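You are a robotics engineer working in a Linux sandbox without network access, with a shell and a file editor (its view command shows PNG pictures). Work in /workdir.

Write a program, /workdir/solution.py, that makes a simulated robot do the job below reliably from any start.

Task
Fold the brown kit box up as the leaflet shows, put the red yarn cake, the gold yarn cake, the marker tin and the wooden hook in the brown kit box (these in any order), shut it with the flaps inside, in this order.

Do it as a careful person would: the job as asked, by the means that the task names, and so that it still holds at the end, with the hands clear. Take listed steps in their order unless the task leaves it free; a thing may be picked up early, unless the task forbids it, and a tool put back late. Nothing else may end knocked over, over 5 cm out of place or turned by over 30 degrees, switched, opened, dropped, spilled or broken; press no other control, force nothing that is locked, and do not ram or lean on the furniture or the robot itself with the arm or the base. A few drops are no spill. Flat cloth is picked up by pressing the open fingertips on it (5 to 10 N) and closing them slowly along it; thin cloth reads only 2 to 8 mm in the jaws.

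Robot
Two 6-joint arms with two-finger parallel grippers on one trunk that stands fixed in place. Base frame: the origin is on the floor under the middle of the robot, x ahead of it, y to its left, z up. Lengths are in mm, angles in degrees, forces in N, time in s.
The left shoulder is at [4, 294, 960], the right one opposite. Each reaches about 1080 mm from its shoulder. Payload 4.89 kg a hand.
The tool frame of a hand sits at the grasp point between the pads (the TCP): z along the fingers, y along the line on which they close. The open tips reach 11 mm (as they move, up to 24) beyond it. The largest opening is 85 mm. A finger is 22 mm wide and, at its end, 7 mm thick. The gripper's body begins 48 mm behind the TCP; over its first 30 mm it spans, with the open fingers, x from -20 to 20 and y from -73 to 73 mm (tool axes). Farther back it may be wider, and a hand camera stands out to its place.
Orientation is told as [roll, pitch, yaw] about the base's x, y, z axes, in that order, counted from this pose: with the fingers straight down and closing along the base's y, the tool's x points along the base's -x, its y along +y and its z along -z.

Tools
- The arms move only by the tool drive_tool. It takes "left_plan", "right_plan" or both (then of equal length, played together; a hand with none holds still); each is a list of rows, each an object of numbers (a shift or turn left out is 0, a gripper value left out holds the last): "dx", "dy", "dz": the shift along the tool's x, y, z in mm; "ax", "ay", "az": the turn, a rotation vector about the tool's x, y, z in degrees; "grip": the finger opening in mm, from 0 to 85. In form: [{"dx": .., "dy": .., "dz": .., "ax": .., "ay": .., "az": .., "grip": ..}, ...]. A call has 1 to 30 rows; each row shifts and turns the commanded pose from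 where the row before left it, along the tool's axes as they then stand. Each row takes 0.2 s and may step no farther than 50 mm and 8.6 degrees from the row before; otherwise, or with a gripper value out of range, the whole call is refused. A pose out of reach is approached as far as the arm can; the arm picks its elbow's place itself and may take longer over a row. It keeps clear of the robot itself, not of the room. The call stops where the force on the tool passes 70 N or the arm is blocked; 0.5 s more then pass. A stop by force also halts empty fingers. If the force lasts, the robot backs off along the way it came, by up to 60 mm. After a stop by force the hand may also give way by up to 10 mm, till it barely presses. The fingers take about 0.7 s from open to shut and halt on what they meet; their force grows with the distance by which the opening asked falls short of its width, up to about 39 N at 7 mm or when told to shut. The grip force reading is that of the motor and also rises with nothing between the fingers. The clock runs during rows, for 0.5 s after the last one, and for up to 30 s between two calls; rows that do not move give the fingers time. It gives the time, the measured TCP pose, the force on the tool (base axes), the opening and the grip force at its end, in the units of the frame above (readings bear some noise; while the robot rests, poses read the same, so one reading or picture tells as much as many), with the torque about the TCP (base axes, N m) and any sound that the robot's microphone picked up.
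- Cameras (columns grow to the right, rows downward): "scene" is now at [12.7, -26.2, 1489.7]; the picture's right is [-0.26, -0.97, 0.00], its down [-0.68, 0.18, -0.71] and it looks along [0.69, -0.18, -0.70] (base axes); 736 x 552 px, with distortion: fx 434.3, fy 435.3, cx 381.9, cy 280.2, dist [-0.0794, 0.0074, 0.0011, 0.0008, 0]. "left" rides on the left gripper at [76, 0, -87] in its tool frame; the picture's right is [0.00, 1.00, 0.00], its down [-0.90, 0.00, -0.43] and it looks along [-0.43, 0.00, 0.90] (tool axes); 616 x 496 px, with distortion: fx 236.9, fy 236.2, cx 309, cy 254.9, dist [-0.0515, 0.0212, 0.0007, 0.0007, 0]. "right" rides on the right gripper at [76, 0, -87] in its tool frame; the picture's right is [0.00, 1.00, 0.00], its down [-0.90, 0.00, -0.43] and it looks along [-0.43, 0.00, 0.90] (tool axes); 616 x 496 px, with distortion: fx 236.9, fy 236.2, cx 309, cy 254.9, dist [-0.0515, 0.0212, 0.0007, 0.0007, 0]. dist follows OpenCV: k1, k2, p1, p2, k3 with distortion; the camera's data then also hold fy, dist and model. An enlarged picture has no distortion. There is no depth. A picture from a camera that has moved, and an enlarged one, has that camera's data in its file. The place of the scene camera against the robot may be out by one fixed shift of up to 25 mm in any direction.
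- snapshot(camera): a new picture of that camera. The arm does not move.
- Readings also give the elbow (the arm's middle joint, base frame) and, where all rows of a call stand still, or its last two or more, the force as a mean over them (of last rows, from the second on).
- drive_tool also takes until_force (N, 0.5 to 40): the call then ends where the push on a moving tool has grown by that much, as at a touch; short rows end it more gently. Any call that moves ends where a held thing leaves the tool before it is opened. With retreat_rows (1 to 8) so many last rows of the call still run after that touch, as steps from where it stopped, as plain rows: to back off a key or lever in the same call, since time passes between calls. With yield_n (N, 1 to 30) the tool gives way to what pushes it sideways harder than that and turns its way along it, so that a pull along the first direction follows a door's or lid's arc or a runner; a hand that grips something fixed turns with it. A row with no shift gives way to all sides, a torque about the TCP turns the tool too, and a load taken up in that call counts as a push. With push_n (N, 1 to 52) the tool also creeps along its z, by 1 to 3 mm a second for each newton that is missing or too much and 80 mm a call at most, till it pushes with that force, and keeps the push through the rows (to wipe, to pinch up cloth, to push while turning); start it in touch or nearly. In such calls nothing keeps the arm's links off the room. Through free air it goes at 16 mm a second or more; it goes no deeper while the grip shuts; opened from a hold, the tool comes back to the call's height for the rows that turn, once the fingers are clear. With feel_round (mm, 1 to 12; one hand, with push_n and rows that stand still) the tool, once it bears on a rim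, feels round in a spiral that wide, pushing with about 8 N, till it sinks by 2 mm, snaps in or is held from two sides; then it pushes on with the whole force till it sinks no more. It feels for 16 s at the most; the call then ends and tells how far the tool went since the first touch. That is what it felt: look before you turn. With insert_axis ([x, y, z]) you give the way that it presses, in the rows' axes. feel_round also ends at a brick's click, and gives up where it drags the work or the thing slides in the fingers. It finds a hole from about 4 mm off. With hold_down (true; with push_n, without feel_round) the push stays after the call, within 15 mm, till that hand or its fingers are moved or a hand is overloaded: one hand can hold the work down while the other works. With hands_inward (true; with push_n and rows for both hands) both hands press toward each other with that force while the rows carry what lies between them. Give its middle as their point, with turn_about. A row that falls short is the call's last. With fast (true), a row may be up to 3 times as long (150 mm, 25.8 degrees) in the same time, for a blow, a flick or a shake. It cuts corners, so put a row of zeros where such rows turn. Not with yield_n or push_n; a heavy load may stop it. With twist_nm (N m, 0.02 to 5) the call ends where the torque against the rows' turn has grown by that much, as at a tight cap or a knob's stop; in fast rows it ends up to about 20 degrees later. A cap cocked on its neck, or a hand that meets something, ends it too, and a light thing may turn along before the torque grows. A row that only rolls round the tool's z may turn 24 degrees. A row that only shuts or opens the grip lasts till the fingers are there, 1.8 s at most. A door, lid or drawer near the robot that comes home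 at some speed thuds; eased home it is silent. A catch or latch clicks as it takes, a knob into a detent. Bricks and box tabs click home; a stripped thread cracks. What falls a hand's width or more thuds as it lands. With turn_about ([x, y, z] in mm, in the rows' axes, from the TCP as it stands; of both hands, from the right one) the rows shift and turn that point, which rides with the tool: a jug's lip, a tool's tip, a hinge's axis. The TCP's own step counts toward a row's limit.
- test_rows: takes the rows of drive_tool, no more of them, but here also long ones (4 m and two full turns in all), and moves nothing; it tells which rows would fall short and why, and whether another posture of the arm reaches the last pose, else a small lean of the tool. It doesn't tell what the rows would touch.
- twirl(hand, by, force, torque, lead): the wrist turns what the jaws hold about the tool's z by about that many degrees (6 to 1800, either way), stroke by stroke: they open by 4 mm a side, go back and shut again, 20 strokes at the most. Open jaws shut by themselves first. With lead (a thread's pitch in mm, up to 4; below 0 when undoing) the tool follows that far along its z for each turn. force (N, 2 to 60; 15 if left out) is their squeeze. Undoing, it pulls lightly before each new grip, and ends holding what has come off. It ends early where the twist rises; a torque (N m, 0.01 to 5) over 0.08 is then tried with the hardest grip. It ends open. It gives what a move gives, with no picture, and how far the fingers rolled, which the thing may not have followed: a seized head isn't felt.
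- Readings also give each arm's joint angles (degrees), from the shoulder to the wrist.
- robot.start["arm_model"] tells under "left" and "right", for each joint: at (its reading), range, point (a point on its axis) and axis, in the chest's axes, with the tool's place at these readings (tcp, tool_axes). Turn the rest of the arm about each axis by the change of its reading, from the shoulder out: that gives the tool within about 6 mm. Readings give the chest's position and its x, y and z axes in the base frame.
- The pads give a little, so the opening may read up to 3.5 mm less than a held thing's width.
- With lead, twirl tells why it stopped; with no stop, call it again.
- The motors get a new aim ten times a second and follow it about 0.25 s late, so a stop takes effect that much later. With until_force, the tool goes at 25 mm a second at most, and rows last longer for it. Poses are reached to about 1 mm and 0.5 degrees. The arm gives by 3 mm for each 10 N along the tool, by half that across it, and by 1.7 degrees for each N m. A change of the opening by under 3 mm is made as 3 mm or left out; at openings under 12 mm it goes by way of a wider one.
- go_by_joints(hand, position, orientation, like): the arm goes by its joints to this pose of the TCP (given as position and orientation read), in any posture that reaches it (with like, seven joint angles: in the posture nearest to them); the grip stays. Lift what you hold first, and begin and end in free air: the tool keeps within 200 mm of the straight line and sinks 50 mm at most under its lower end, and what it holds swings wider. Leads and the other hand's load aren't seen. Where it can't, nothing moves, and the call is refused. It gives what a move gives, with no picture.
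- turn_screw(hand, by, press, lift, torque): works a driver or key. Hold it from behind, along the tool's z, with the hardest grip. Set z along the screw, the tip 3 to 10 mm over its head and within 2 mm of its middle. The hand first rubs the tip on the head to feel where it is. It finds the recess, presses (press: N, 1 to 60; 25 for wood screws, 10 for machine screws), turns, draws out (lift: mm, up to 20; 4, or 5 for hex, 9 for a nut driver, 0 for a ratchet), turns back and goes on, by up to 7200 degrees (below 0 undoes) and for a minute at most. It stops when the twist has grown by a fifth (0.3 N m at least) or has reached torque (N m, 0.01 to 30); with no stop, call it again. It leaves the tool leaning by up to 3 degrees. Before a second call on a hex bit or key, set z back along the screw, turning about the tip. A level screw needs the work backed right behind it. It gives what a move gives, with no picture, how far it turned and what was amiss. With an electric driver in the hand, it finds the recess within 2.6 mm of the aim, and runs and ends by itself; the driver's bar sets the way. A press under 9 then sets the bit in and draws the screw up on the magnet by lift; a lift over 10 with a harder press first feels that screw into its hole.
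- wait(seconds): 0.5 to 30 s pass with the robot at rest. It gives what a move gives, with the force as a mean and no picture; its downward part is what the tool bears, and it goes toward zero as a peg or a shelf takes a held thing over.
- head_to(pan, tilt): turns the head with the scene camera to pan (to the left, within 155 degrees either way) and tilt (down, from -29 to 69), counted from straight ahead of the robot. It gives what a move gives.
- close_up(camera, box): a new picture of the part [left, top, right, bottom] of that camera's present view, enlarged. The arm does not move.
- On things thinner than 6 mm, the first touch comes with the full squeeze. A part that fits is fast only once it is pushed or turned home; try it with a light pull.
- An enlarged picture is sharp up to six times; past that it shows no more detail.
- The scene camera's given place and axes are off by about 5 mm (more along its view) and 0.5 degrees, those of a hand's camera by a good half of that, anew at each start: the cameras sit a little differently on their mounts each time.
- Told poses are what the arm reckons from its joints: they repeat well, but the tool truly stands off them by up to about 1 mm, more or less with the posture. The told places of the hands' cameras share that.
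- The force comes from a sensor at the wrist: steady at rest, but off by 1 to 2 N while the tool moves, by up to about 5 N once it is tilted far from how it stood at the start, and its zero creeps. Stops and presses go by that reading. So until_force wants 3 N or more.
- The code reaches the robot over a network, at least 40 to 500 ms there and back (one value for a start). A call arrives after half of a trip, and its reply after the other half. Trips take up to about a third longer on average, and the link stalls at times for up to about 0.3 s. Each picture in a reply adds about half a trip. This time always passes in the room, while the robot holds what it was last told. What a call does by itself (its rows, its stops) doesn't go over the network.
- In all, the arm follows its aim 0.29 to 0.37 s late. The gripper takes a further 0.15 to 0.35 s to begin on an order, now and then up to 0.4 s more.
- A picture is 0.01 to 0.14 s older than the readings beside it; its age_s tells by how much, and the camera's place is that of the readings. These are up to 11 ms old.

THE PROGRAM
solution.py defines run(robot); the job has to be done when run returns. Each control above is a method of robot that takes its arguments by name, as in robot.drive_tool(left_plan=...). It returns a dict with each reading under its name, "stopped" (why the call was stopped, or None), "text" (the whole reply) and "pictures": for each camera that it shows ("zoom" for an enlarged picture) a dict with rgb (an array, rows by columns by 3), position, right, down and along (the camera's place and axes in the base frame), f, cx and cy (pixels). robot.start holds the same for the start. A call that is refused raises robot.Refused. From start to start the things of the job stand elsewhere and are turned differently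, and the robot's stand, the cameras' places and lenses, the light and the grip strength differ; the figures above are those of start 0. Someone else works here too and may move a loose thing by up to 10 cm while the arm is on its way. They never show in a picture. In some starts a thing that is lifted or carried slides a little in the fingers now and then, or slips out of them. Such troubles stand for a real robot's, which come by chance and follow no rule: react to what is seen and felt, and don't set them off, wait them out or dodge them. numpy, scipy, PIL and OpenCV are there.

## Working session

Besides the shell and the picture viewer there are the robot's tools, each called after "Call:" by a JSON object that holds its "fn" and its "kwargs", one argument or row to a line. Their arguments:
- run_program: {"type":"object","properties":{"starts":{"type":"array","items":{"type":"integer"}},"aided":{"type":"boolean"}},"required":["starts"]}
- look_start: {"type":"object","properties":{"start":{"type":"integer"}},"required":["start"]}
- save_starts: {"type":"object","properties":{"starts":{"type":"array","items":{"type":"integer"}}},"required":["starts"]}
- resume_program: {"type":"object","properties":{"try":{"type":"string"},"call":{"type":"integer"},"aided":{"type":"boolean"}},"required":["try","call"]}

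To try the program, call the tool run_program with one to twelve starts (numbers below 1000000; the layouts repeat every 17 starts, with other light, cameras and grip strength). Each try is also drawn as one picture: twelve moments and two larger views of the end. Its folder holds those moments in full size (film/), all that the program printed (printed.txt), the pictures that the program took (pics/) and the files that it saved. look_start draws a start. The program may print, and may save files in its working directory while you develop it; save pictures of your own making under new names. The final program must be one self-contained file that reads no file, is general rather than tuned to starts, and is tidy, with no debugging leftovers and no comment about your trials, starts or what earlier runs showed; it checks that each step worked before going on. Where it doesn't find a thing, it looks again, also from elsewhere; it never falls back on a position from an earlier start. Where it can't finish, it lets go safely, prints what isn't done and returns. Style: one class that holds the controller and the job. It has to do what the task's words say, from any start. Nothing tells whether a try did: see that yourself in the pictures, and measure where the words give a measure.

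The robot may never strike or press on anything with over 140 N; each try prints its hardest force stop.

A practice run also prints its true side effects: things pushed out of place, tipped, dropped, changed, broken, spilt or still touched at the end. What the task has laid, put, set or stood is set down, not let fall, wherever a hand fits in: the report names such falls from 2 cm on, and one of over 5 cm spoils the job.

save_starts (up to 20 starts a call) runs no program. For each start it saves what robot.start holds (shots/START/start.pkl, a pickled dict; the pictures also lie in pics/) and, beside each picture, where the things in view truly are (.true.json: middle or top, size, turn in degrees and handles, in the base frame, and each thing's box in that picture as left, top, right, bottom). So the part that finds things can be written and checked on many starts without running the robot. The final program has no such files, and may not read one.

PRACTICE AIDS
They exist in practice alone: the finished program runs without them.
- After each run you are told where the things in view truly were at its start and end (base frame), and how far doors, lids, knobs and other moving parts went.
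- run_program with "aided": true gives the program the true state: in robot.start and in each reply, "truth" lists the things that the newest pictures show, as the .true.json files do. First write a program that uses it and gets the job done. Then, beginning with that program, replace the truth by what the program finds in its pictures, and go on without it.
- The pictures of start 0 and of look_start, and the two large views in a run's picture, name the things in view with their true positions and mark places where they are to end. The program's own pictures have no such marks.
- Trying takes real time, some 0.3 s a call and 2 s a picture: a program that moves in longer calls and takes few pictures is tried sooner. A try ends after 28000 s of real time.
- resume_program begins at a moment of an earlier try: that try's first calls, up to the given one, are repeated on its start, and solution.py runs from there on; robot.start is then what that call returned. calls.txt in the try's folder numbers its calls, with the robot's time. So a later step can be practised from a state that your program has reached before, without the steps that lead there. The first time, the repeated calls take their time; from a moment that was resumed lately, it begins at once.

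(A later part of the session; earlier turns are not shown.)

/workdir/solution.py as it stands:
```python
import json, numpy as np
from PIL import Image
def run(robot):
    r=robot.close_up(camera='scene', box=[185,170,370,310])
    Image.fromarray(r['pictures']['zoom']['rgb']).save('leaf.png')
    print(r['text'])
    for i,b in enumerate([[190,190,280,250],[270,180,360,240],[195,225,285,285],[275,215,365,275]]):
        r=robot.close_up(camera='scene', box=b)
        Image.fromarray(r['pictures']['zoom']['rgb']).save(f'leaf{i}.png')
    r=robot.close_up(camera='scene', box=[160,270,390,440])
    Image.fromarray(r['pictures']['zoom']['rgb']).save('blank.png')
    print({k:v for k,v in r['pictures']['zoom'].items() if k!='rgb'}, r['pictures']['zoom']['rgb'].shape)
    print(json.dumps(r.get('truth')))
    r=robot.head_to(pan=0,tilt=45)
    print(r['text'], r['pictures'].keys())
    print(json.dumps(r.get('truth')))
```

```bash
cd /workdir; ls -R runs/002_start1; head -c 2500 runs/002_start1/printed.txt; cat runs/002_start1/calls.txt
```

```text
runs/002_start1:
blank.png
calls.txt
film
film.png
leaf.png
leaf0.png
leaf1.png
leaf2.png
leaf3.png
pics
printed.txt
solution.py

runs/002_start1/film:
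00_0s.png
01_0s.png
02_0s.png
03_0s.png
04_0s.png
05_0s.png
06_4s.png
07_4s.png
08_4s.png
09_4s.png
10_4s.png
11_4s.png

runs/002_start1/pics:
000_left.json
000_left.png
000_right.json
000_right.png
000_scene.json
000_scene.png
001_zoom.json
001_zoom.png
002_zoom.json
002_zoom.png
003_zoom.json
003_zoom.png
004_zoom.json
004_zoom.png
005_zoom.json
005_zoom.png
006_zoom.json
006_zoom.png
3.84 times; it has an f, cx and cy of its own
{'position': array([  19.6,  -25.4, 1501.3]), 'right': array([-0.2341, -0.9722,  0.    ]), 'down': array([-0.6011,  0.1447, -0.786 ]), 'along': array([ 0.7641, -0.184 , -0.6183]), 'f': 1253.9, 'cx': 710.8, 'cy': 36.7, 'age_s': 0.04} (550, 736, 3)
[{"name": "brown kit box", "centre": [781.0, -4.0, 741.0], "size": [193.0, 153.0, 3.0], "yaw": 28.0, "tilt": 0, "foot_top_z": [740.0, 743.0]}, {"name": "yarn cake", "centre": [667.0, -223.0, 756.0], "size": [47.0, 47.0, 32.0], "yaw": -73.0, "tilt": 0, "foot_top_z": [740.0, 772.0]}, {"name": "brown kit box inside", "top": [780.0, -2.0, 743.0], "size": [166.0, 116.0], "yaw": 28.0}, {"name": "yarn cake", "centre": [881.0, -308.0, 756.0], "size": [47.0, 47.0, 32.0], "yaw": 94.0, "tilt": 0, "foot_top_z": [740.0, 772.0]}, {"name": "marker tin", "centre": [761.0, -300.0, 749.0], "size": [42.0, 42.0, 19.0], "yaw": -92.0, "tilt": 0, "foot_top_z": [740.0, 759.0]}, {"name": "wooden hook", "centre": [714.0, -360.0, 748.0], "size": [137.0, 16.0, 17.0], "yaw": 170.0, "tilt": 0, "foot_top_z": [740.0, 757.0]}, {"name": "brown kit box lid", "centre": [688.0, 172.0, 741.0], "moves": "turns", "axis": [0.88, 0.47, 0.0], "pivot": [721.0, 109.0, 741.0], "now": 0.0, "shut_open": [90.0, 0.0]}, {"name": "brown kit box lid flap", "centre": [645.0, 254.0, 741.0], "handles": [[638.0, 266.0, 741.0]], "moves": "turns", "axis": [0.88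, 0.47, 0.0], "pivot": [655.0, 235.0, 741.0], "now": 0.0, "shut_open": [90.0, 0.0]}, {"name": "brown kit box right lid wing", "centre": [785.0, 227.0, 741.0], "handles": [[793.0, 245.0, 741.0]], "moves": "turns", "axis": [0.47, -0.88, 0.0], "pivot": [769.0, 215.0, 741.0], "now": 0.0, "shut_open": [90.0, 0.0]}, {"name": "brown kit box back wall", "centre": [733.0, 87.0, 741.0], "moves": "turns", "axis": [0.88, 0.47, 0.0], "pivot": [745.0, 64.0, 741.0], "now": -0.0, "shut_open": [90.0, 0.0]}, {"name": "brown kit box left lid wing", "centre": [588.0, 123.0, 741.0], "handles": [[569.0, 126.0, 741.0]], "moves": "turns", "axis": [-0.47, 0.88, 0.0], "pivot": [607.0, 129.0, 741.0], "now": 0.0, "shut_open": [90.0, 0.0]}, {"name": "brown kit box right back ear", "centre": [841.0, 143.0, 741.0], "handles": [[827.0, 161.0, 741.0]], "moves": "turns", "axis": [0.88, 0.47, 0.0], "pivot": [855.0, 118.0, 741.0], "now": 0.0, "shut_open": [90.0, 0.0]}, {"name": "brown kit box left back ear", "centre": [626.0, 29.0, 741.0], "handles": [[624.0, 53.0, 741.0]], "moves": "turns", "axis": [0.88,1 0.1 s close_up
2 0.6 s close_up
3 1.0 s close_up
4 1.5 s close_up
5 1.9 s close_up
6 2.4 s close_up
7 4.0 s head_to
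```

View /workdir/runs/002_start1/leaf.png

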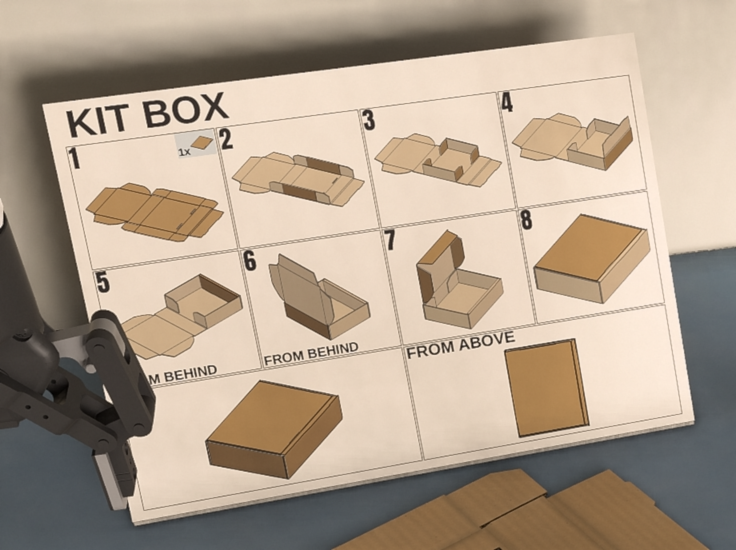

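View /workdir/runs/002_start1/blank.png

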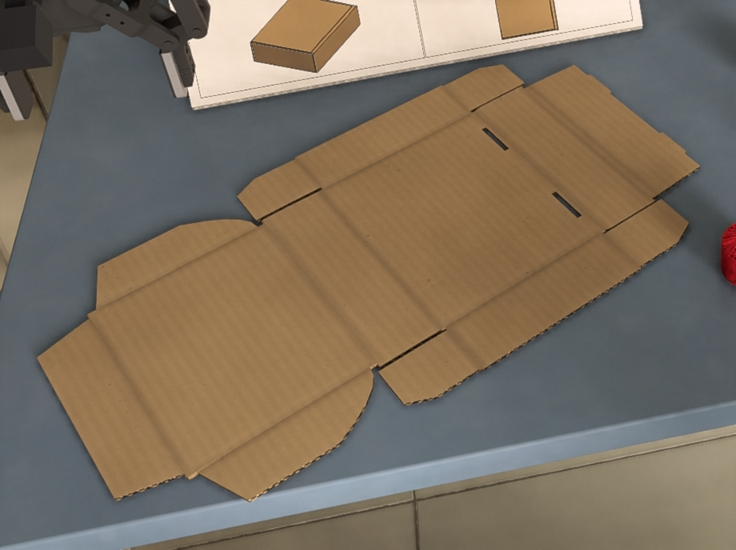

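```bash
cd /workdir; python3 -c "
from PIL import Image
ims=[Image.open(f'runs/002_start1/leaf{s}.png') for s in range(4)]
print([i.size for i in ims])
W=Image.new('RGB',(736*2,500*2))
for i,im in enumerate(ims): W.paste(im,((i%2)*736,(i//2)*500))
W.save(f'pics/leafs.png')
"
cat > geo.py <<'E'
import json,pickle,sys
import numpy as np
from collections import defaultdict
A=defaultdict(list)
for s in range(17):
    T={}
    for c in ['scene','left','right']:
        for t in json.load(open(f'shots/{s}/pics/000_{c}.true.json'))['things']:
            T[t['name']]=t
    b=T['brown kit box']; c=np.array(b['centre']); a=np.radians(b['yaw'])
    R=np.array([[np.cos(a),-np.sin(a),0],[np.sin(a),np.cos(a),0],[0,0,1]])
    for k,t in T.items():
        if 'moves' in t:
            A[k+' centre'].append(R.T@(t['centre']-c))
            A[k+' pivot'].append(R.T@(t['pivot']-c))
            A[k+' axis'].append(R.T@t['axis'])
            if 'handles' in t: A[k+' handle'].append(R.T@(t['handles'][0]-c))
    A['inside'].append(R.T@(T['brown kit box inside']['top']-c))
for k in sorted(A): print(k,len(A[k]),np.round(np.mean(A[k],0),1),np.round(np.std(A[k],0),1))
E
python3 geo.py
```

```text
[(736, 550), (736, 550), (736, 550), (736, 550)]
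brown kit box back wall axis 17 [ 1. -0.  0.] [0. 0. 0.]
brown kit box back wall centre 17 [ -0.  102.2   0. ] [0.5 0.4 0. ]
brown kit box back wall pivot 17 [ 0.1 76.5  0. ] [0.3 0.4 0. ]
brown kit box front wall axis 10 [-1.  0.  0.] [0. 0. 0.]
brown kit box front wall centre 10 [-1.000e-01 -1.023e+02  0.000e+00] [0.6 0.4 0. ]
brown kit box front wall pivot 10 [ -0.1 -76.7   0. ] [0.6 0.3 0. ]
brown kit box inner wall axis 9 [-1.  0.  0.] [0. 0. 0.]
brown kit box inner wall centre 9 [  -0.3 -159.7    0. ] [0.8 0.4 0. ]
brown kit box inner wall handle 9 [  -0.5 -176.6    0. ] [0.7 0.3 0. ]
brown kit box inner wall pivot 9 [  -0.4 -134.5    0. ] [0.8 0.4 0. ]
brown kit box left back ear axis 17 [ 1. -0.  0.] [0. 0. 0.]
brown kit box left back ear centre 17 [-121.9  101.9    0. ] [0.6 0.7 0. ]
brown kit box left back ear handle 17 [-111.7  123.9    0. ] [0.6 0.6 0. ]
brown kit box left back ear pivot 17 [-122.7   73.4    0. ] [0.5 0.7 0. ]
brown kit box left front ear axis 15 [-1.  0.  0.] [0. 0. 0.]
brown kit box left front ear centre 15 [-122.2 -102.4    0. ] [0.7 0.5 0. ]
brown kit box left front ear handle 15 [-111.8 -125.3    0. ] [0.8 0.6 0. ]
brown kit box left front ear pivot 15 [-122.9  -73.2    0. ] [0.6 0.5 0. ]
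brown kit box left lid wing axis 17 [0. 1. 0.] [0. 0. 0.]
brown kit box left lid wing centre 17 [-111.3  202.6    0. ] [1.  0.6 0. ]
brown kit box left lid wing handle 17 [-126.9  214.5    0. ] [1.  0.6 0. ]
brown kit box left lid wing pivot 17 [-91.8 199.4   0. ] [0.9 0.4 0. ]
brown kit box left side axis 17 [0. 1. 0.] [0. 0. 0.]
brown kit box left side centre 17 [-122.2    0.2    0. ] [0.3 0.6 0. ]
brown kit box left side pivot 17 [-96.5  -0.    0. ] [0.5 0.5 0. ]
brown kit box lid axis 15 [ 1. -0.  0.] [0. 0. 0.]
brown kit box lid centre 15 [1.000e-01 1.992e+02 0.000e+00] [1.  0.4 0. ]
brown kit box lid flap axis 8 [1. 0. 0.] [0. 0. 0.]
brown kit box lid flap centre 8 [-2.000e-01  2.917e+02  0.000e+00] [1.5 0.4 0. ]
brown kit box lid flap handle 8 [-2.000e-01  3.057e+02  0.000e+00] [1.3 0.3 0. ]
brown kit box lid flap pivot 8 [-1.000e-01  2.705e+02  0.000e+00] [1.2 0.4 0. ]
brown kit box lid pivot 15 [1.000e-01 1.274e+02 0.000e+00] [0.6 0.4 0. ]
brown kit box right back ear axis 7 [ 1. -0.  0.] [0. 0. 0.]
brown kit box right back ear centre 7 [122.  101.5   0. ] [0.3 0.9 0. ]
brown kit box right back ear handle 7 [117.8 123.5   0. ] [0.5 0.7 0. ]
brown kit box right back ear pivot 7 [122.8  73.1   0. ] [0.2 0.8 0. ]
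brown kit box right lid wing axis 6 [-0. -1.  0.] [0. 0. 0.]
brown kit box right lid wing centre 6 [111.7 202.4   0. ] [0.8 0.7 0. ]
brown kit box right lid wing handle 6 [127.  214.2   0. ] [0.8 0.9 0. ]
brown kit box right lid wing pivot 6 [ 92.1 199.2   0. ] [1.  0.9 0. ]
brown kit box right side axis 4 [-0. -1.  0.] [0. 0. 0.]
brown kit box right side centre 4 [121.8  -0.3   0. ] [0.3 0.2 0. ]
brown kit box right side pivot 4 [96.4 -0.   0. ] [0.3 0.4 0. ]
brown kit box wall top axis 8 [-1.  0.  0.] [0. 0. 0.]
brown kit box wall top centre 8 [  -0.3 -131.3    0. ] [0.6 0.4 0. ]
brown kit box wall top pivot 8 [  -0.3 -127.5    0. ] [0.8 0.4 0. ]
inside 17 [-0.2  1.7  2. ] [0.4 0.4 0. ]
```

View /workdir/pics/leafs.png

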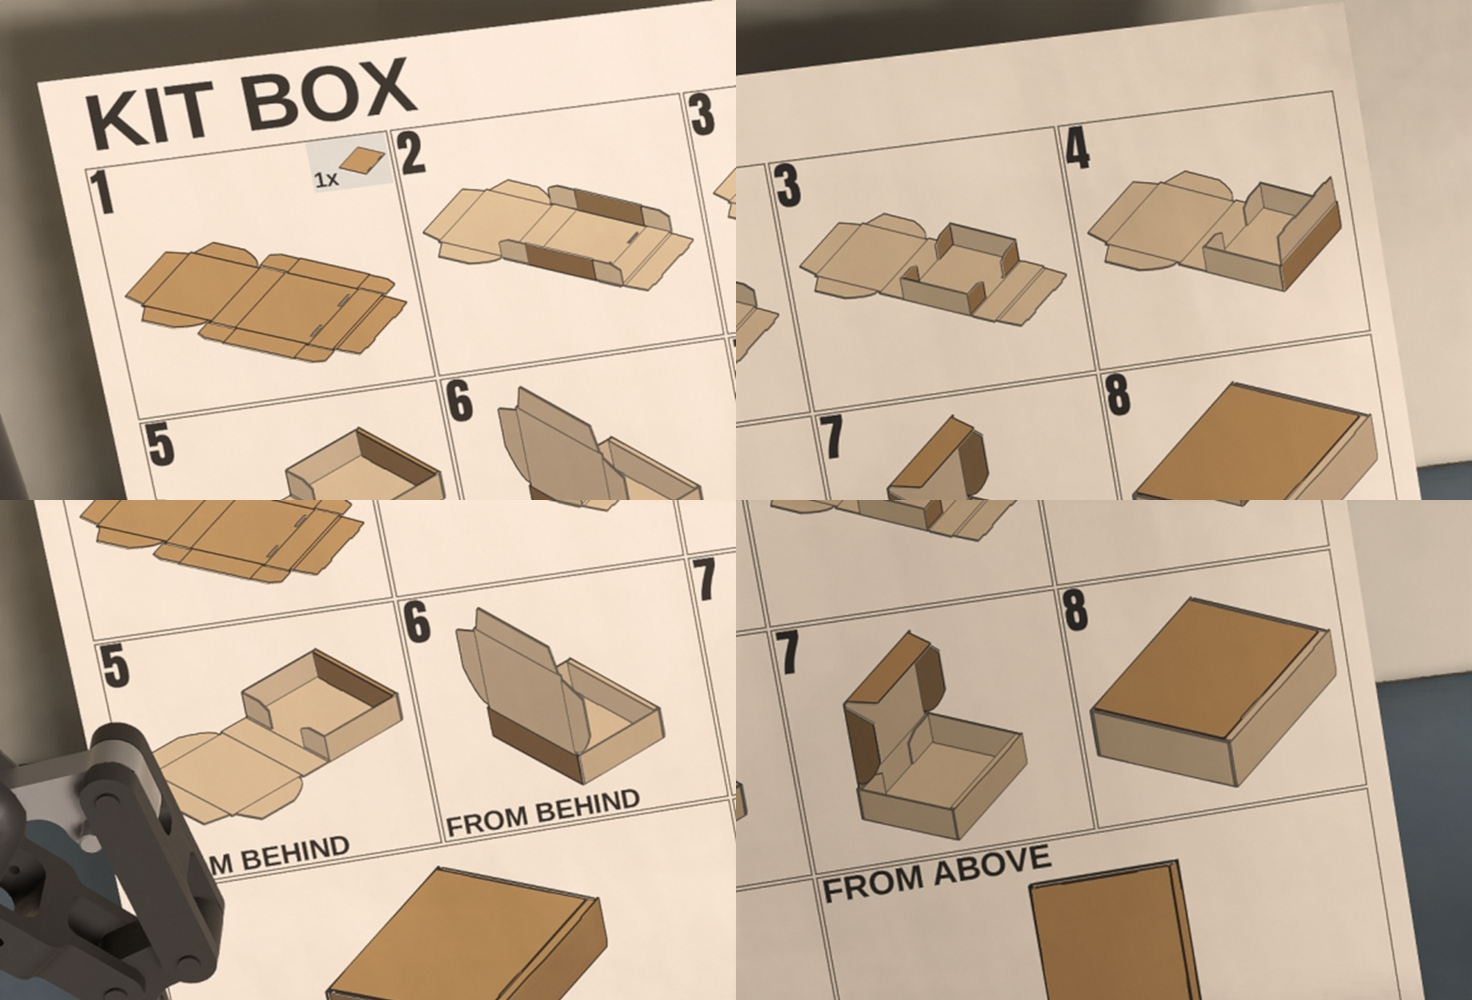

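View /workdir/runs/002_start1/film.png

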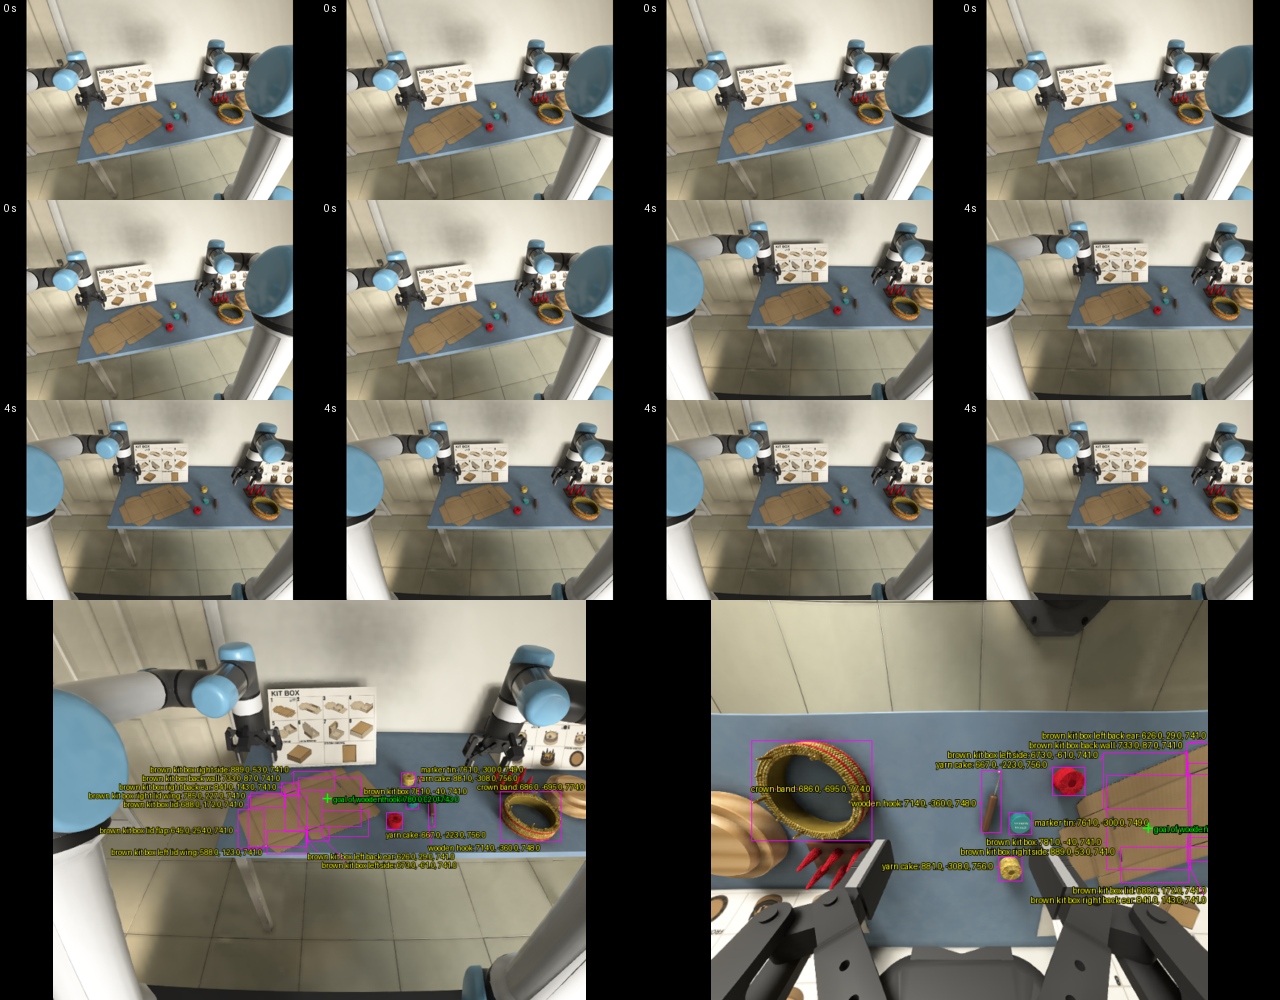

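```bash
cd /workdir; pip list 2>/dev/null | head -40; mkdir -p dev; cat > dev/lib.py <<'E'
import json, math, time
import numpy as np, cv2
from PIL import Image
from scipy.spatial.transform import Rotation as Rot
np.set_printoptions(precision=1, suppress=True, linewidth=200)
R0=np.diag([-1.,1.,-1.])
def rotm(axis,deg):
    a=np.array(axis,float); return Rot.from_rotvec(a/np.linalg.norm(a)*math.radians(deg)).as_matrix()
def from_rpy(o): return Rot.from_euler('xyz',o,degrees=True).as_matrix()@R0
def to_rpy(R): return Rot.from_matrix(R@R0).as_euler('xyz',degrees=True)
def V(*a): return np.array(a,float)
def frame(z,y):
    z=V(*z); z/=np.linalg.norm(z); y=V(*y); y=y-z*(y@z); y/=np.linalg.norm(y)
    return np.column_stack([np.cross(y,z),y,z])
SH={'left side':'LS','right side':'RS','left front ear':'LF','right front ear':'RF','left back ear':'LB','right back ear':'RB','front wall':'FW','wall top':'WT','inner wall':'IW','back wall':'BW','lid':'LID','lid flap':'FL','left lid wing':'LW','right lid wing':'RW'}
class Dev:
    def __init__(s,robot):
        s.robot=robot; s.r=robot.start; s.cmd={}; s.n=0; s.T={}
        s.grip={h:s.r[h+'_grip_width'] for h in ('left','right')}
        for h in ('left','right'): s.sync(h)
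        s.upd(s.r)
        if 'brown kit box' in s.T: s.setbox()
    def upd(s,r):
        if 'left_position' in r: s.r=r
        s.fresh=set()
        for t in r.get('truth') or []: s.T[t['name']]=t; s.fresh.add(t['name'])
        return r
    def setbox(s):
        b=s.T['brown kit box']; s.O=V(b['centre'][0],b['centre'][1],740); s.B=rotm([0,0,1],b['yaw'])
        if 'brown kit box inside' in s.T:
            b=s.T['brown kit box inside']; s.B=rotm([0,0,1],b['yaw']); s.O=V(b['top'][0],b['top'][1],740)-s.B@V(0,1.7,0)
    def meas(s,h): return V(*s.r[h+'_position']),from_rpy(s.r[h+'_orientation'])
    def sync(s,h): s.cmd[h]=s.meas(h)
    def W(s,p): return s.O+s.B@V(*p)
    def L(s,p): return s.B.T@(V(*p)-s.O)
    def tiplen(s,g): return np.interp(g,[0,20,40,60,85],[24,23.5,21.5,18,11])
    def st(s,tag='',hands=('left','right')):
        o=f"[{s.n}] {tag} t={s.r['t']:.0f}"
        for h in hands:
            p,R=s.meas(h)
            tip=p+R[:,2]*s.tiplen(s.r[h+'_grip_width'])
            o+=f" {h[0].upper()} tip{s.L(tip)} F{s.B.T@V(*s.r[h+'_contact_force'])} g{s.r[h+'_grip_width']:.0f}"
            e=np.linalg.norm(p-s.cmd[h][0])
            if e>3: o+=f' ERR{e:.0f}'
        b=s.T.get('brown kit box inside')
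        if b: o+=f" box{s.L(b['top'])-V(0,1.7,3)} {b['yaw']:.0f}"
        o+=' '+' '.join(f"{v}={s.T['brown kit box '+k]['now']:.0f}" for k,v in SH.items() if 'brown kit box '+k in s.fresh and abs(s.T['brown kit box '+k]['now'])>.5)
        if s.r.get('stopped'): o+=' STOP '+s.r['stopped']
        for k in s.r:
            if 'sound' in k or 'heard' in k: o+=f' {k}:{s.r[k]}'
        print(o)
    def call(s,name,**k):
        s.n+=1; return s.upd(getattr(s.robot,name)(**k))
    def path(s,way,step=30,turn=7,**kw):
        """way: {hand:[(p,R,grip)...]} world TCP poses, same count for both hands"""
        n=len(next(iter(way.values()))); rows={h:[] for h in way}; poses={h:[] for h in way}
        cur={h:s.cmd[h] for h in way}
        for i in range(n):
            m=1
            for h in way:
                p,R,g=way[h][i]; p0,Ra=cur[h]
                m=max(m,math.ceil(np.linalg.norm(p-p0)/step-1e-6),math.ceil(math.degrees(Rot.from_matrix(Ra.T@R).magnitude())/turn-1e-6))
            for h in way:
                p,R,g=way[h][i]; p0,Ra=cur[h]; rv=Rot.from_matrix(Ra.T@R).as_rotvec()
                pp,Rp=p0,Ra
                for j in range(1,m+1):
                    q=p0+(p-p0)*j/m; Q=Ra@Rot.from_rotvec(rv*j/m).as_matrix()
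                    d=Rp.T@(q-pp); a=np.degrees(rv/m)
                    row=dict(zip(('dx','dy','dz','ax','ay','az'),map(float,[*d,*a])))
                    if g is not None: row['grip']=float(g); s.grip[h]=g
                    rows[h].append(row); poses[h].append((q,Q)); pp,Rp=q,Q
                cur[h]=(p,R)
        N=len(next(iter(rows.values())))
        for a in range(0,N,30):
            r=s.call('drive_tool',**{h+'_plan':rows[h][a:a+30] for h in way},**kw)
            for h in way: s.cmd[h]=poses[h][min(a+29,N-1)]
            if r['stopped'] or 'push_n' in kw or 'yield_n' in kw:
                for h in way: s.sync(h)
                if r['stopped']: break
        return r
    def tp(s,h,tip,R,g=None):
        """tip and R in the box frame -> world TCP pose"""
        Rw=s.B@R; gg=s.grip[h] if g is None else g
        return (s.W(tip)-Rw[:,2]*s.tiplen(gg),Rw,g)
    def go(s,h,tip,R,g=None,**kw): return s.path({h:[s.tp(h,tip,R,g)]},**kw)
    def gos(s,h,tips,R,g=None,**kw): return s.path({h:[s.tp(h,t,R,g) for t in tips]},**kw)
    def snap(s,cam,name,box=None):
        r=s.call('snapshot',camera=cam) if box is None else s.call('close_up',camera=cam,box=[int(b) for b in box])
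        p=r['pictures'][cam if box is None else 'zoom']
        if name: Image.fromarray(p['rgb']).save(name+'.png')
        return p
    def proj(s,pic,P):
        d=V(*P)-pic['position']; z=d@pic['along']
        return V(pic['cx']+pic['f']*(d@pic['right'])/z,pic['cy']+pic['f']*(d@pic['down'])/z)
    def see(s,name,at=(0,0,30),w=200,cam='scene'):
        if cam=='scene':
            if not hasattr(s,'scenepic'): s.scenepic=s.snap('scene',None)
            pic=s.scenepic
        else: pic=s.snap(cam,None)
        c=s.proj(pic,s.W(at)); H,Wd=pic['rgb'].shape[:2]; h=w*H/Wd
        c=np.clip(c,[w/2,h/2],[Wd-w/2,H-h/2])
        return s.snap(cam,name,[c[0]-w/2,c[1]-h/2,c[0]+w/2,c[1]+h/2])
def ori(yaw=0,lean=0,az=0):
    """fingers down, rolled by yaw; then the hand's body leaned by `lean` toward azimuth az"""
    a=math.radians(az)
    return rotm([-math.sin(a),math.cos(a),0],lean)@rotm([0,0,1],yaw)@R0
E
cat > dev/e1.py <<'E'
def run(robot):
    d=Dev(robot); d.st('start')
    t=time.time()
    RL=ori(0,25,90); RR=ori(0,25,-90)
    r=d.go('left',(0,40,60),RL,0); d.st('l'); print(time.time()-t, r['pictures'].keys(), r['text'], list(r.keys()))
    print([t['name'] for t in r['truth']])
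    r=d.go('left',(0,40,-5),RL,until_force=4); d.st('touch'); print(r['text'])
    r=d.path({'left':[(*d.cmd['left'],None)]*3}); d.st('still')
    d.go('left',(0,40,10),RL); d.st('up')
    d.go('left',(0,40,0),RL); d.st('press')
    d.go('left',(0,40,0),RL); d.st('press')
    d.go('left',(0,40,-2),RL); d.st('press')
    d.go('right',(-165,-30,80),RR,0); d.st('r')
    d.see('a',(0,0,60),300)
    d.snap('left','l'); d.snap('right','r')
    d.go('right',(-165,-30,-5),RR,until_force=4); d.st('touch')
    print(time.time()-t)
E
cat > mk <<'E'
#!/bin/bash
cd /workdir; cat dev/lib.py "${@/#/dev/}" > solution.py; python3 -m py_compile solution.py
E
chmod +x mk; ./mk e1.py
```

```text
(no output)
```

Call:
{"fn": "run_program", "kwargs": {
  "starts": [6],
  "aided": true
}}

```text
start 6: the program ran to its end; ended at 23 s after 13 calls; force stops 0; side effects: kit box is still touched; picture: runs/003_start6/film.png
truly, at the start (base frame, mm): brown kit box middle [768.0, -53.0, 741.0], turned -4.0 degrees; yarn cake middle [612.0, -308.0, 756.0], turned -72.0 degrees; brown kit box inside top [768.0, -51.0, 743.0], turned -4.0 degrees; yarn cake middle [903.0, -375.0, 756.0], turned 109.0 degrees; marker tin middle [777.0, -304.0, 749.0], turned -22.0 degrees; wooden hook middle [745.0, -465.0, 748.0], turned 100.0 degrees; brown kit box left back ear middle [653.0, 56.0, 741.0], turned to 0.0 degrees (shut 90.0, open 0.0); brown kit box left side middle [646.0, -45.0, 741.0], turned to 0.0 degrees (shut 90.0, open 0.0); brown kit box left lid wing middle [669.0, 156.0, 741.0], turned to 0.0 degrees (shut 90.0, open 0.0); brown kit box back wall middle [774.0, 49.0, 741.0], turned to -0.0 degrees (shut 90.0, open 0.0); brown kit box left front ear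 middle [639.0, -147.0, 741.0], turned to -0.0 degrees (shut 90.0, open 0.0); brown kit box lid middle [780.0, 146.0, 741.0], turned to 0.0 degrees (shut 90.0, open 0.0); brown kit box inner wall middle [758.0, -212.0, 741.0], turned to -0.0 degrees (shut 90.0, open 0.0); brown kit box lid flap middle [786.0, 238.0, 741.0], turned to 0.0 degrees (shut 90.0, open 0.0); brown kit box front wall middle [761.0, -155.0, 741.0], turned to -0.0 degrees (shut 90.0, open 0.0); crown band middle [686.0, -745.0, 774.0], turned -90.0 degrees
truly, at the end (base frame, mm): brown kit box middle [768.0, -53.0, 741.0], turned -4.0 degrees; yarn cake middle [612.0, -308.0, 756.0], turned -72.0 degrees; brown kit box inside top [768.0, -51.0, 743.0], turned -4.0 degrees; yarn cake middle [903.0, -375.0, 756.0], turned 109.0 degrees; marker tin middle [777.0, -304.0, 749.0], turned -22.0 degrees; wooden hook middle [745.0, -465.0, 748.0], turned 100.0 degrees; brown kit box back wall middle [774.0, 49.0, 742.0], turned to 0.0 degrees (shut 90.0, open 0.0); brown kit box left side middle [646.0, -45.0, 742.0], turned to 0.0 degrees (shut 90.0, open 0.0); brown kit box left front ear middle [640.0, -147.0, 742.0], turned to -0.0 degrees (shut 90.0, open 0.0); brown kit box right back ear middle [896.0, 41.0, 742.0], turned to 0.0 degrees (shut 90.0, open 0.0); brown kit box right side middle [890.0, -61.0, 742.0], turned to 0.0 degrees (shut 90.0, open 0.0); brown kit box left back ear middle [653.0, 56.0, 742.0], turned to 0.0 degrees (shut 90.0, open 0.0); brown kit box lid middle [781.0, 146.0, 742.0], turned to -0.0 degrees (shut 90.0, open 0.0); brown kit box front wall middle [761.0, -155.0, 742.0], turned to 0.1 degrees (shut 90.0, open 0.0); brown kit box wall top middle [760.0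, -184.0, 742.0], turned to -0.0 degrees (shut 90.0, open 0.0); brown kit box right lid wing middle [892.0, 142.0, 742.0], turned to 0.0 degrees (shut 90.0, open 0.0)
truly, parts that move: brown kit box left back ear turns from 90 (shut) to 0 (open) degrees: 0 at the start, 0 to 0 on the way, 0 at the end; brown kit box left side turns from 90 (shut) to 0 (open) degrees: 0 at the start, 0 to 0 on the way, 0 at the end; brown kit box left lid wing turns from 90 (shut) to 0 (open) degrees: 0 at the start, 0 to 0 on the way, 0 at the end; brown kit box back wall turns from 90 (shut) to 0 (open) degrees: -0 at the start, -0 to -0 on the way, 0 at the end; brown kit box left front ear turns from 90 (shut) to 0 (open) degrees: -0 at the start, -0 to -0 on the way, -0 at the end; brown kit box lid turns from 90 (shut) to 0 (open) degrees: 0 at the start, 0 to 0 on the way, -0 at the end; brown kit box inner wall turns from 90 (shut) to 0 (open) degrees: -0 at the start, -0 to -0 on the way, -0 at the end; brown kit box lid flap turns from 90 (shut) to 0 (open) degrees: 0 at the start, 0 to 0 on the way, 0 at the end
 box left back ear', 'brown kit box left side', 'brown kit box lid', 'brown kit box front wall', 'brown kit box wall top', 'brown kit box right lid wing', 'brown kit box left lid wing']
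[2] touch t=6 L tip[ 0.1 40.7  4.4] F[-0.2 -0.6  1. ] g0 R tip[-230.8 -394.2  226.7] F[-0.2  0.2  0.3] g85 box[0. 0. 0.] -4  STOP stopped in row 3 (left hand): the force on the tool changed by as much as was asked; the commanded pose now lies on the row's line, as far along as the tool got
t: 6.5
left_position: [771.5, -2.0, 766.2]
left_orientation: [-24.9, 0.0, -3.9]
left_contact_force: [-0.2, -0.6, 1.0]
left_torque: [-0.05, -0.03, 0.04]
left_grip_width: 0.0
left_gripper_force: 20.3
left_joint angles: [14.2, 55.8, 0.0, 68.5, 129.1, 65.5, 11.3]
left_elbow: [399.1, 327.1, 1199.0]
right_position: [510.1, -429.9, 977.7]
right_orientation: [0.3, -0.1, 0.2]
right_contact_force: [-0.2, 0.2, 0.3]
right_torque: [-0.03, -0.03, 0.0]
right_grip_width: 85.2
right_gripper_force: 0.0
right_joint angles: [-18.8, -3.6, 0.0, 118.4, 114.8, 89.7, -19.0]
right_elbow: [37.0, -405.1, 1384.1]
left joints allow a turn about the tool's z of: [180.0, -160.0]
chest position: [-0.1, 0.1, 960.0]
chest axes: [[1.0, 0.0, 0.0], [0.0, 1.0, 0.0], [0.0, 0.0, 1.0]]
head pan, tilt: [-12.4, 39.5]
stopped in row 3 (left hand): the force on the tool changed by as much as was asked; the commanded pose now lies on the row's line, as far along as the tool got
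[3] still t=8 L tip[ 0.  40.7  4.5] F[ 0.  -0.6  0.7] g0 R tip[-230.8 -394.2  226.7] F[-0.2  0.1  0.6] g85 box[0. 0. 0.] -4 
[4] up t=9 L tip[ 0.  39.4  9.7] F[ 0.2 -0.6 -1.6] g0 R tip[-230.8 -394.2  226.7] F[-0.1  0.5  0.3] g85 box[0. 0. 0.] -4 
[5] press t=10 L tip[-0.1 39.8  3.8] F[-2.1 -0.   7.3] g0 ERR4 R tip[-231.  -394.2  226.8] F[0.2 0.2 0. ] g85 box[0. 0. 0.] -4 
[6] press t=11 L tip[-0.1 39.7  3.9] F[-2.6 -0.1  7.7] g0 ERR4 R tip[-231.  -394.2  226.8] F[ 0.1 -0.1  0.2] g85 box[0. 0. 0.] -4 
[7] press t=12 L tip[-0.1 39.8  3.6] F[-3.6  0.2 11.2] g0 ERR6 R tip[-231.1 -394.2  226.9] F[0.2 0.2 0.4] g85 box[0. 0. 0.] -4 
[8] r t=16 L tip[-0.  39.7  3.6] F[-3.4  0.2 11. ] g0 ERR6 R tip[-165.9  -29.8   80.6] F[-1.3 -0.8  0.6] g0 box[0. 0. 0.] -4 
[13] touch t=23 L tip[-0.  39.6  4.5] F[-1.1 -0.5  2.9] g0 ERR6 R tip[-165.9  -30.2    2.2] F[-0.8 -0.6  1. ] g0 box[0. 0. 0.] -4  STOP stopped in row 3 (right hand): the force on the tool changed by as much as was asked; the commanded pose now lies on the row's line, as far along as the tool got
27.761643648147583
```

```bash
cd /workdir; head -c 1800 runs/003_start6/printed.txt; ls runs/003_start6/pics; cat runs/003_start6/calls.txt
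```

```text
[0] start t=0 L tip[-218.9  100.7  277. ] F[0. 0. 0.] g85 R tip[-230.8 -394.2  226.7] F[0. 0. 0.] g85 box[0. 0. 0.] -4 
[1] l t=3 L tip[-0.4 40.5 60. ] F[-1.  -0.4 -0.4] g0 R tip[-230.9 -394.3  226.7] F[-0.   0.2  0.4] g85 box[0. 0. 0.] -4 
2.081749677658081 dict_keys([]) t: 3.0
left_position: [771.0, -2.2, 821.8]
left_orientation: [-24.9, 0.0, -4.0]
left_contact_force: [-1.0, -0.3, -0.4]
left_torque: [-0.02, -0.1, 0.07]
left_grip_width: 0.0
left_gripper_force: 19.9
left_joint angles: [14.2, 51.6, 0.0, 67.5, 123.8, 65.5, 11.3]
left_elbow: [380.9, 331.0, 1224.1]
right_position: [510.0, -430.0, 977.7]
right_orientation: [0.3, -0.1, 0.2]
right_contact_force: [0.0, 0.2, 0.4]
right_torque: [-0.04, 0.0, 0.0]
right_grip_width: 85.2
right_gripper_force: 0.0
right_joint angles: [-18.7, -3.6, 0.0, 118.4, 114.8, 89.7, -19.0]
right_elbow: [37.0, -405.1, 1384.1]
left joints allow a turn about the tool's z of: [180.0, -160.0]
chest position: [-0.2, -0.0, 960.0]
chest axes: [[1.0, 0.0, 0.0001], [0.0, 1.0, 0.0001], [-0.0001, -0.0001, 1.0]]
head pan, tilt: [-12.4, 39.5] ['stopped', 'text', 't', 'left_position', 'left_orientation', 'left_contact_force', 'left_torque', 'left_grip_width', 'left_gripper_force', 'left_joint angles', 'left_elbow', 'right_position', 'right_orientation', 'right_contact_force', 'right_torque', 'right_grip_width', 'right_gripper_force', 'right_joint angles', 'right_elbow', "left joints allow a turn about the tool's z of", 'chest position', 'chest axes', 'head pan, tilt', 'truth', 'pictures']
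['brown kit box', 'yarn cake', 'brown kit box inside', 'yarn cake', 'marker tin', 'wooden hook', 'brown kit box back wall', 'brown kit box right back ear', 'brown kit box right side', 'brown kit box left back ear', 'brown kit box left side', 'brown kit box lid', 'brown kit bo000_left.json
000_left.png
000_right.json
000_right.png
000_scene.json
000_scene.png
011_scene.json
011_scene.png
012_zoom.json
012_zoom.png
013_left.json
013_left.png
014_right.json
014_right.png
1 3.0 s drive_tool
2 6.5 s drive_tool
3 7.9 s drive_tool
4 9.0 s drive_tool
5 10.1 s drive_tool
6 11.2 s drive_tool
7 12.2 s drive_tool
8 15.9 s drive_tool
9 16.2 s snapshot
10 16.6 s close_up
11 17.3 s snapshot
12 17.9 s snapshot
13 22.6 s drive_tool
```

View /workdir/runs/003_start6/a.png

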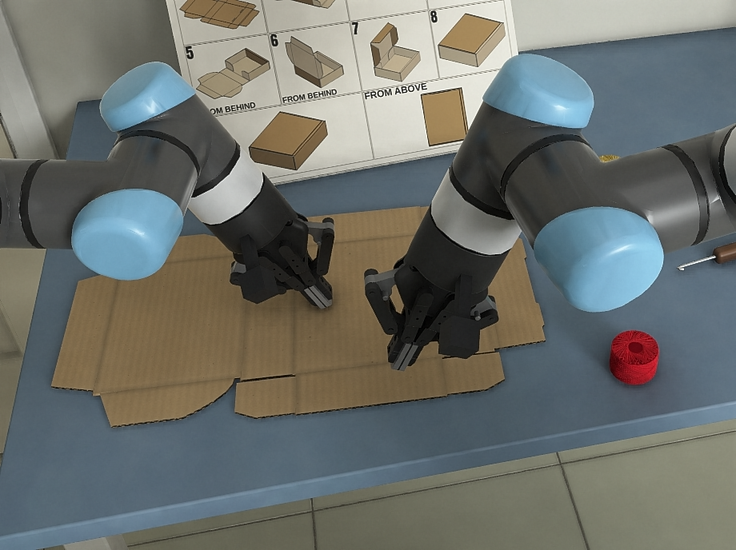

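View /workdir/runs/003_start6/r.png

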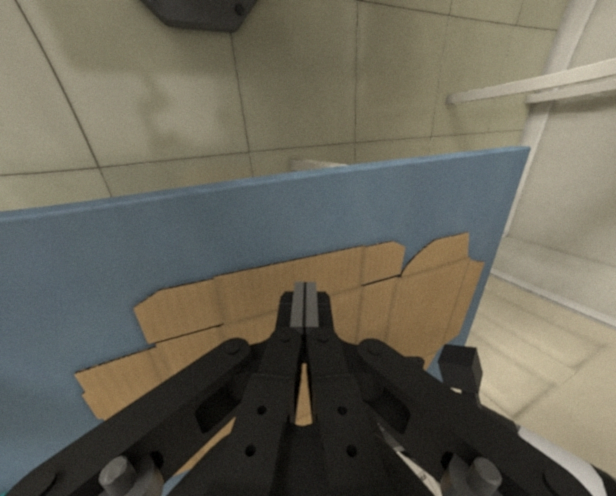

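```bash
cd /workdir; cat > dev/e2.py <<'E'
import pickle
def run(robot):
    d=Dev(robot); out={}
    d.path({'left':[(V(500,350,1050),R0,None)]})
    sc=d.snap('scene',None); d.scenepic=sc
    for i,at in enumerate([(0,-100,0),(0,60,0),(0,220,0)]):
        out['b%d'%i]=d.see('b%d'%i,at,150)
    out['O']=d.O; out['B']=d.B; out['T']=dict(d.T)
    P=V(560,-120,950)
    v=P-sc['position']; v/=np.linalg.norm(v)
    z=V(0,0,-1); z-=v*(z@v); z/=np.linalg.norm(z)
    y=np.cross(z,-v)
    R=frame(z,y)
    for k,(RR,g) in enumerate([(R,85),(R,40),(R,0),(R@rotm([0,0,1],90),0)]):
        d.path({'right':[(P,RR,g)]}); d.call('wait',seconds=1); d.st('g')
        out['g%d'%k]=(d.see('g%d'%k,d.L(P-z*50),200),d.meas('right'))
    pickle.dump(out,open('out.pkl','wb'))
E
./mk e2.py
```

```text
(no output)
```

Call:
{"fn": "run_program", "kwargs": {
  "starts": [14],
  "aided": true
}}

```text
start 14: the program ran to its end; ended at 23 s after 17 calls; force stops 0; side effects: none; picture: runs/004_start14/film.png
truly, at the start (base frame, mm): brown kit box middle [717.0, -133.0, 741.0], turned 0.0 degrees; yarn cake middle [915.0, -256.0, 756.0], turned -2.0 degrees; brown kit box inside top [717.0, -131.0, 743.0], turned 0.0 degrees; yarn cake middle [791.0, -392.0, 756.0], turned -81.0 degrees; marker tin middle [693.0, -400.0, 749.0], turned 138.0 degrees; wooden hook middle [654.0, -506.0, 748.0], turned -166.0 degrees; brown kit box left back ear middle [595.0, -32.0, 741.0], turned to 0.0 degrees (shut 90.0, open 0.0); brown kit box left lid wing middle [605.0, 69.0, 741.0], turned to 0.0 degrees (shut 90.0, open 0.0); crown band middle [686.0, -695.0, 774.0], turned -90.0 degrees; brown kit box left side middle [595.0, -134.0, 741.0], turned to 0.0 degrees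 (shut 90.0, open 0.0); brown kit box lid middle [716.0, 66.0, 741.0], turned to 0.0 degrees (shut 90.0, open 0.0); brown kit box back wall middle [717.0, -31.0, 741.0], turned to -0.0 degrees (shut 90.0, open 0.0); brown kit box lid flap middle [716.0, 159.0, 741.0], turned to 0.0 degrees (shut 90.0, open 0.0); brown kit box left front ear middle [596.0, -236.0, 741.0], turned to -0.0 degrees (shut 90.0, open 0.0); brown kit box right lid wing middle [828.0, 70.0, 741.0], turned to 0.0 degrees (shut 90.0, open 0.0); brown kit box right back ear middle [839.0, -31.0, 741.0], turned to 0.0 degrees (shut 90.0, open 0.0)
truly, at the end (base frame, mm): brown kit box middle [717.0, -133.0, 741.0], turned 0.0 degrees; yarn cake middle [915.0, -256.0, 756.0], turned -2.0 degrees; brown kit box inside top [717.0, -131.0, 743.0], turned 0.0 degrees; yarn cake middle [791.0, -392.0, 756.0], turned -81.0 degrees; marker tin middle [693.0, -400.0, 749.0], turned 138.0 degrees; wooden hook middle [654.0, -506.0, 748.0], turned -166.0 degrees; brown kit box left side middle [595.0, -134.0, 741.0], turned to 0.0 degrees (shut 90.0, open 0.0); brown kit box left back ear middle [595.0, -32.0, 741.0], turned to 0.0 degrees (shut 90.0, open 0.0); brown kit box left front ear middle [596.0, -236.0, 741.0], turned to -0.0 degrees (shut 90.0, open 0.0); brown kit box back wall middle [717.0, -31.0, 741.0], turned to -0.0 degrees (shut 90.0, open 0.0); brown kit box left lid wing middle [605.0, 69.0, 741.0], turned to 0.0 degrees (shut 90.0, open 0.0); brown kit box front wall middle [718.0, -235.0, 741.0], turned to -0.0 degrees (shut 90.0, open 0.0); brown kit box wall top middle [718.0, -264.0, 741.0], turned to -0.0 degrees (shut 90.0, open 0.0); brown kit box inner wall middle [718.0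, -293.0, 741.0], turned to -0.0 degrees (shut 90.0, open 0.0); brown kit box lid middle [716.0, 66.0, 741.0], turned to 0.0 degrees (shut 90.0, open 0.0); brown kit box right side middle [839.0, -132.0, 741.0], turned to 0.0 degrees (shut 90.0, open 0.0)
truly, parts that move: brown kit box left back ear turns from 90 (shut) to 0 (open) degrees: 0 at the start, 0 to 0 on the way, 0 at the end; brown kit box left lid wing turns from 90 (shut) to 0 (open) degrees: 0 at the start, 0 to 0 on the way, 0 at the end; brown kit box left side turns from 90 (shut) to 0 (open) degrees: 0 at the start, 0 to 0 on the way, 0 at the end; brown kit box lid turns from 90 (shut) to 0 (open) degrees: 0 at the start, 0 to 0 on the way, 0 at the end; brown kit box back wall turns from 90 (shut) to 0 (open) degrees: -0 at the start, -0 to -0 on the way, -0 at the end; brown kit box lid flap turns from 90 (shut) to 0 (open) degrees: 0 at the start, 0 to 0 on the way, 0 at the end; brown kit box left front ear turns from 90 (shut) to 0 (open) degrees: -0 at the start, -0 to -0 on the way, -0 at the end; brown kit box right lid wing turns from 90 (shut) to 0 (open) degrees: 0 at the start, 0 to 0 on the way, 0 at the end
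[7] g t=10 L tip[-217.   482.3  299.5] F[ 0.1  0.  -0.2] g85 R tip[-164.5   13.9  202.3] F[-0.8 -0.1 -3.3] g85 box[ 0. -0.  0.] 0 
[10] g t=14 L tip[-217.   482.4  299.5] F[ 0.1 -0.1 -0.3] g85 R tip[-171.8   14.9  194.7] F[-0.8  0.  -3.4] g40 box[ 0. -0.  0.] 0 
[13] g t=17 L tip[-217.   482.4  299.5] F[0.2 0.  0. ] g85 R tip[-173.5   15.2  192.9] F[-0.7  0.  -3.2] g0 box[ 0. -0.  0.] 0 
[16] g t=23 L tip[-217.   482.4  299.5] F[ 0.1 -0.4 -0.4] g85 R tip[-173.3   15.   193. ] F[-0.2  0.6 -3.5] g0 box[ 0. -0.  0.] 0
```

```bash
cd /workdir; cat > dev/v2.py <<'E'
import pickle,numpy as np,cv2
o=pickle.load(open('runs/004_start14/out.pkl','rb'))
def warp(pic,O,ex,ey,xr,yr,s):
    xs=np.arange(xr[0],xr[1],1/s); ys=np.arange(yr[0],yr[1],1/s)
    P=O+xs[None,:,None]*ex+ys[:,None,None]*ey-pic['position']
    z=P@pic['along']; u=pic['cx']+pic['f']*(P@pic['right'])/z; v=pic['cy']+pic['f']*(P@pic['down'])/z
    return cv2.remap(pic['rgb'],u.astype('f4'),v.astype('f4'),cv2.INTER_CUBIC)
def grid(im,xr,yr,s,st=20):
    im=im.copy(); ov=im.copy()
    for x in range(-400,400,st):
        if xr[0]<=x<xr[1]:
            X=int((x-xr[0])*s); cv2.line(ov,(X,0),(X,im.shape[0]),(0,255,255),1); cv2.putText(im,str(x),(X+1,10),0,.35,(255,255,0))
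    for y in range(-400,400,st):
        if yr[0]<=y<yr[1]:
            Y=int((y-yr[0])*s); cv2.line(ov,(0,Y),(im.shape[1],Y),(0,255,255),1); cv2.putText(im,str(y),(0,Y-1),0,.35,(255,255,0))
    return cv2.addWeighted(im,.8,ov,.2,0)
B=o['B']; O=o['O']+[0,0,3]
xr=(-330,210); yr=(-170,170)
ims=[warp(o['b%d'%i],O,-B[:,1],-B[:,0],xr,yr,3) for i in range(3)]
im=ims[1].copy(); im[:,int((40+330)*3):]=ims[0][:,int(370*3):]; im[:,:int(190*3)]=ims[2][:,:570]
cv2.imwrite('pics/blank.png',grid(im,xr,yr,3)[...,::-1])
L=[]
for k in range(4):
    pic,(p,R)=o['g%d'%k]
    ex=R[:,1] if k<3 else R[:,0]
    im=warp(pic,p,ex,R[:,2],(-100,100),(-170,40),3.5)
    im=(255*(im/255.)**.5).astype('u1')
    L.append(grid(im,(-100,100),(-170,40),3.5))
cv2.imwrite('pics/grip.png',np.vstack([np.hstack(L[:2]),np.hstack(L[2:])])[...,::-1])
E
python3 dev/v2.py
```

```text
(no output)
```

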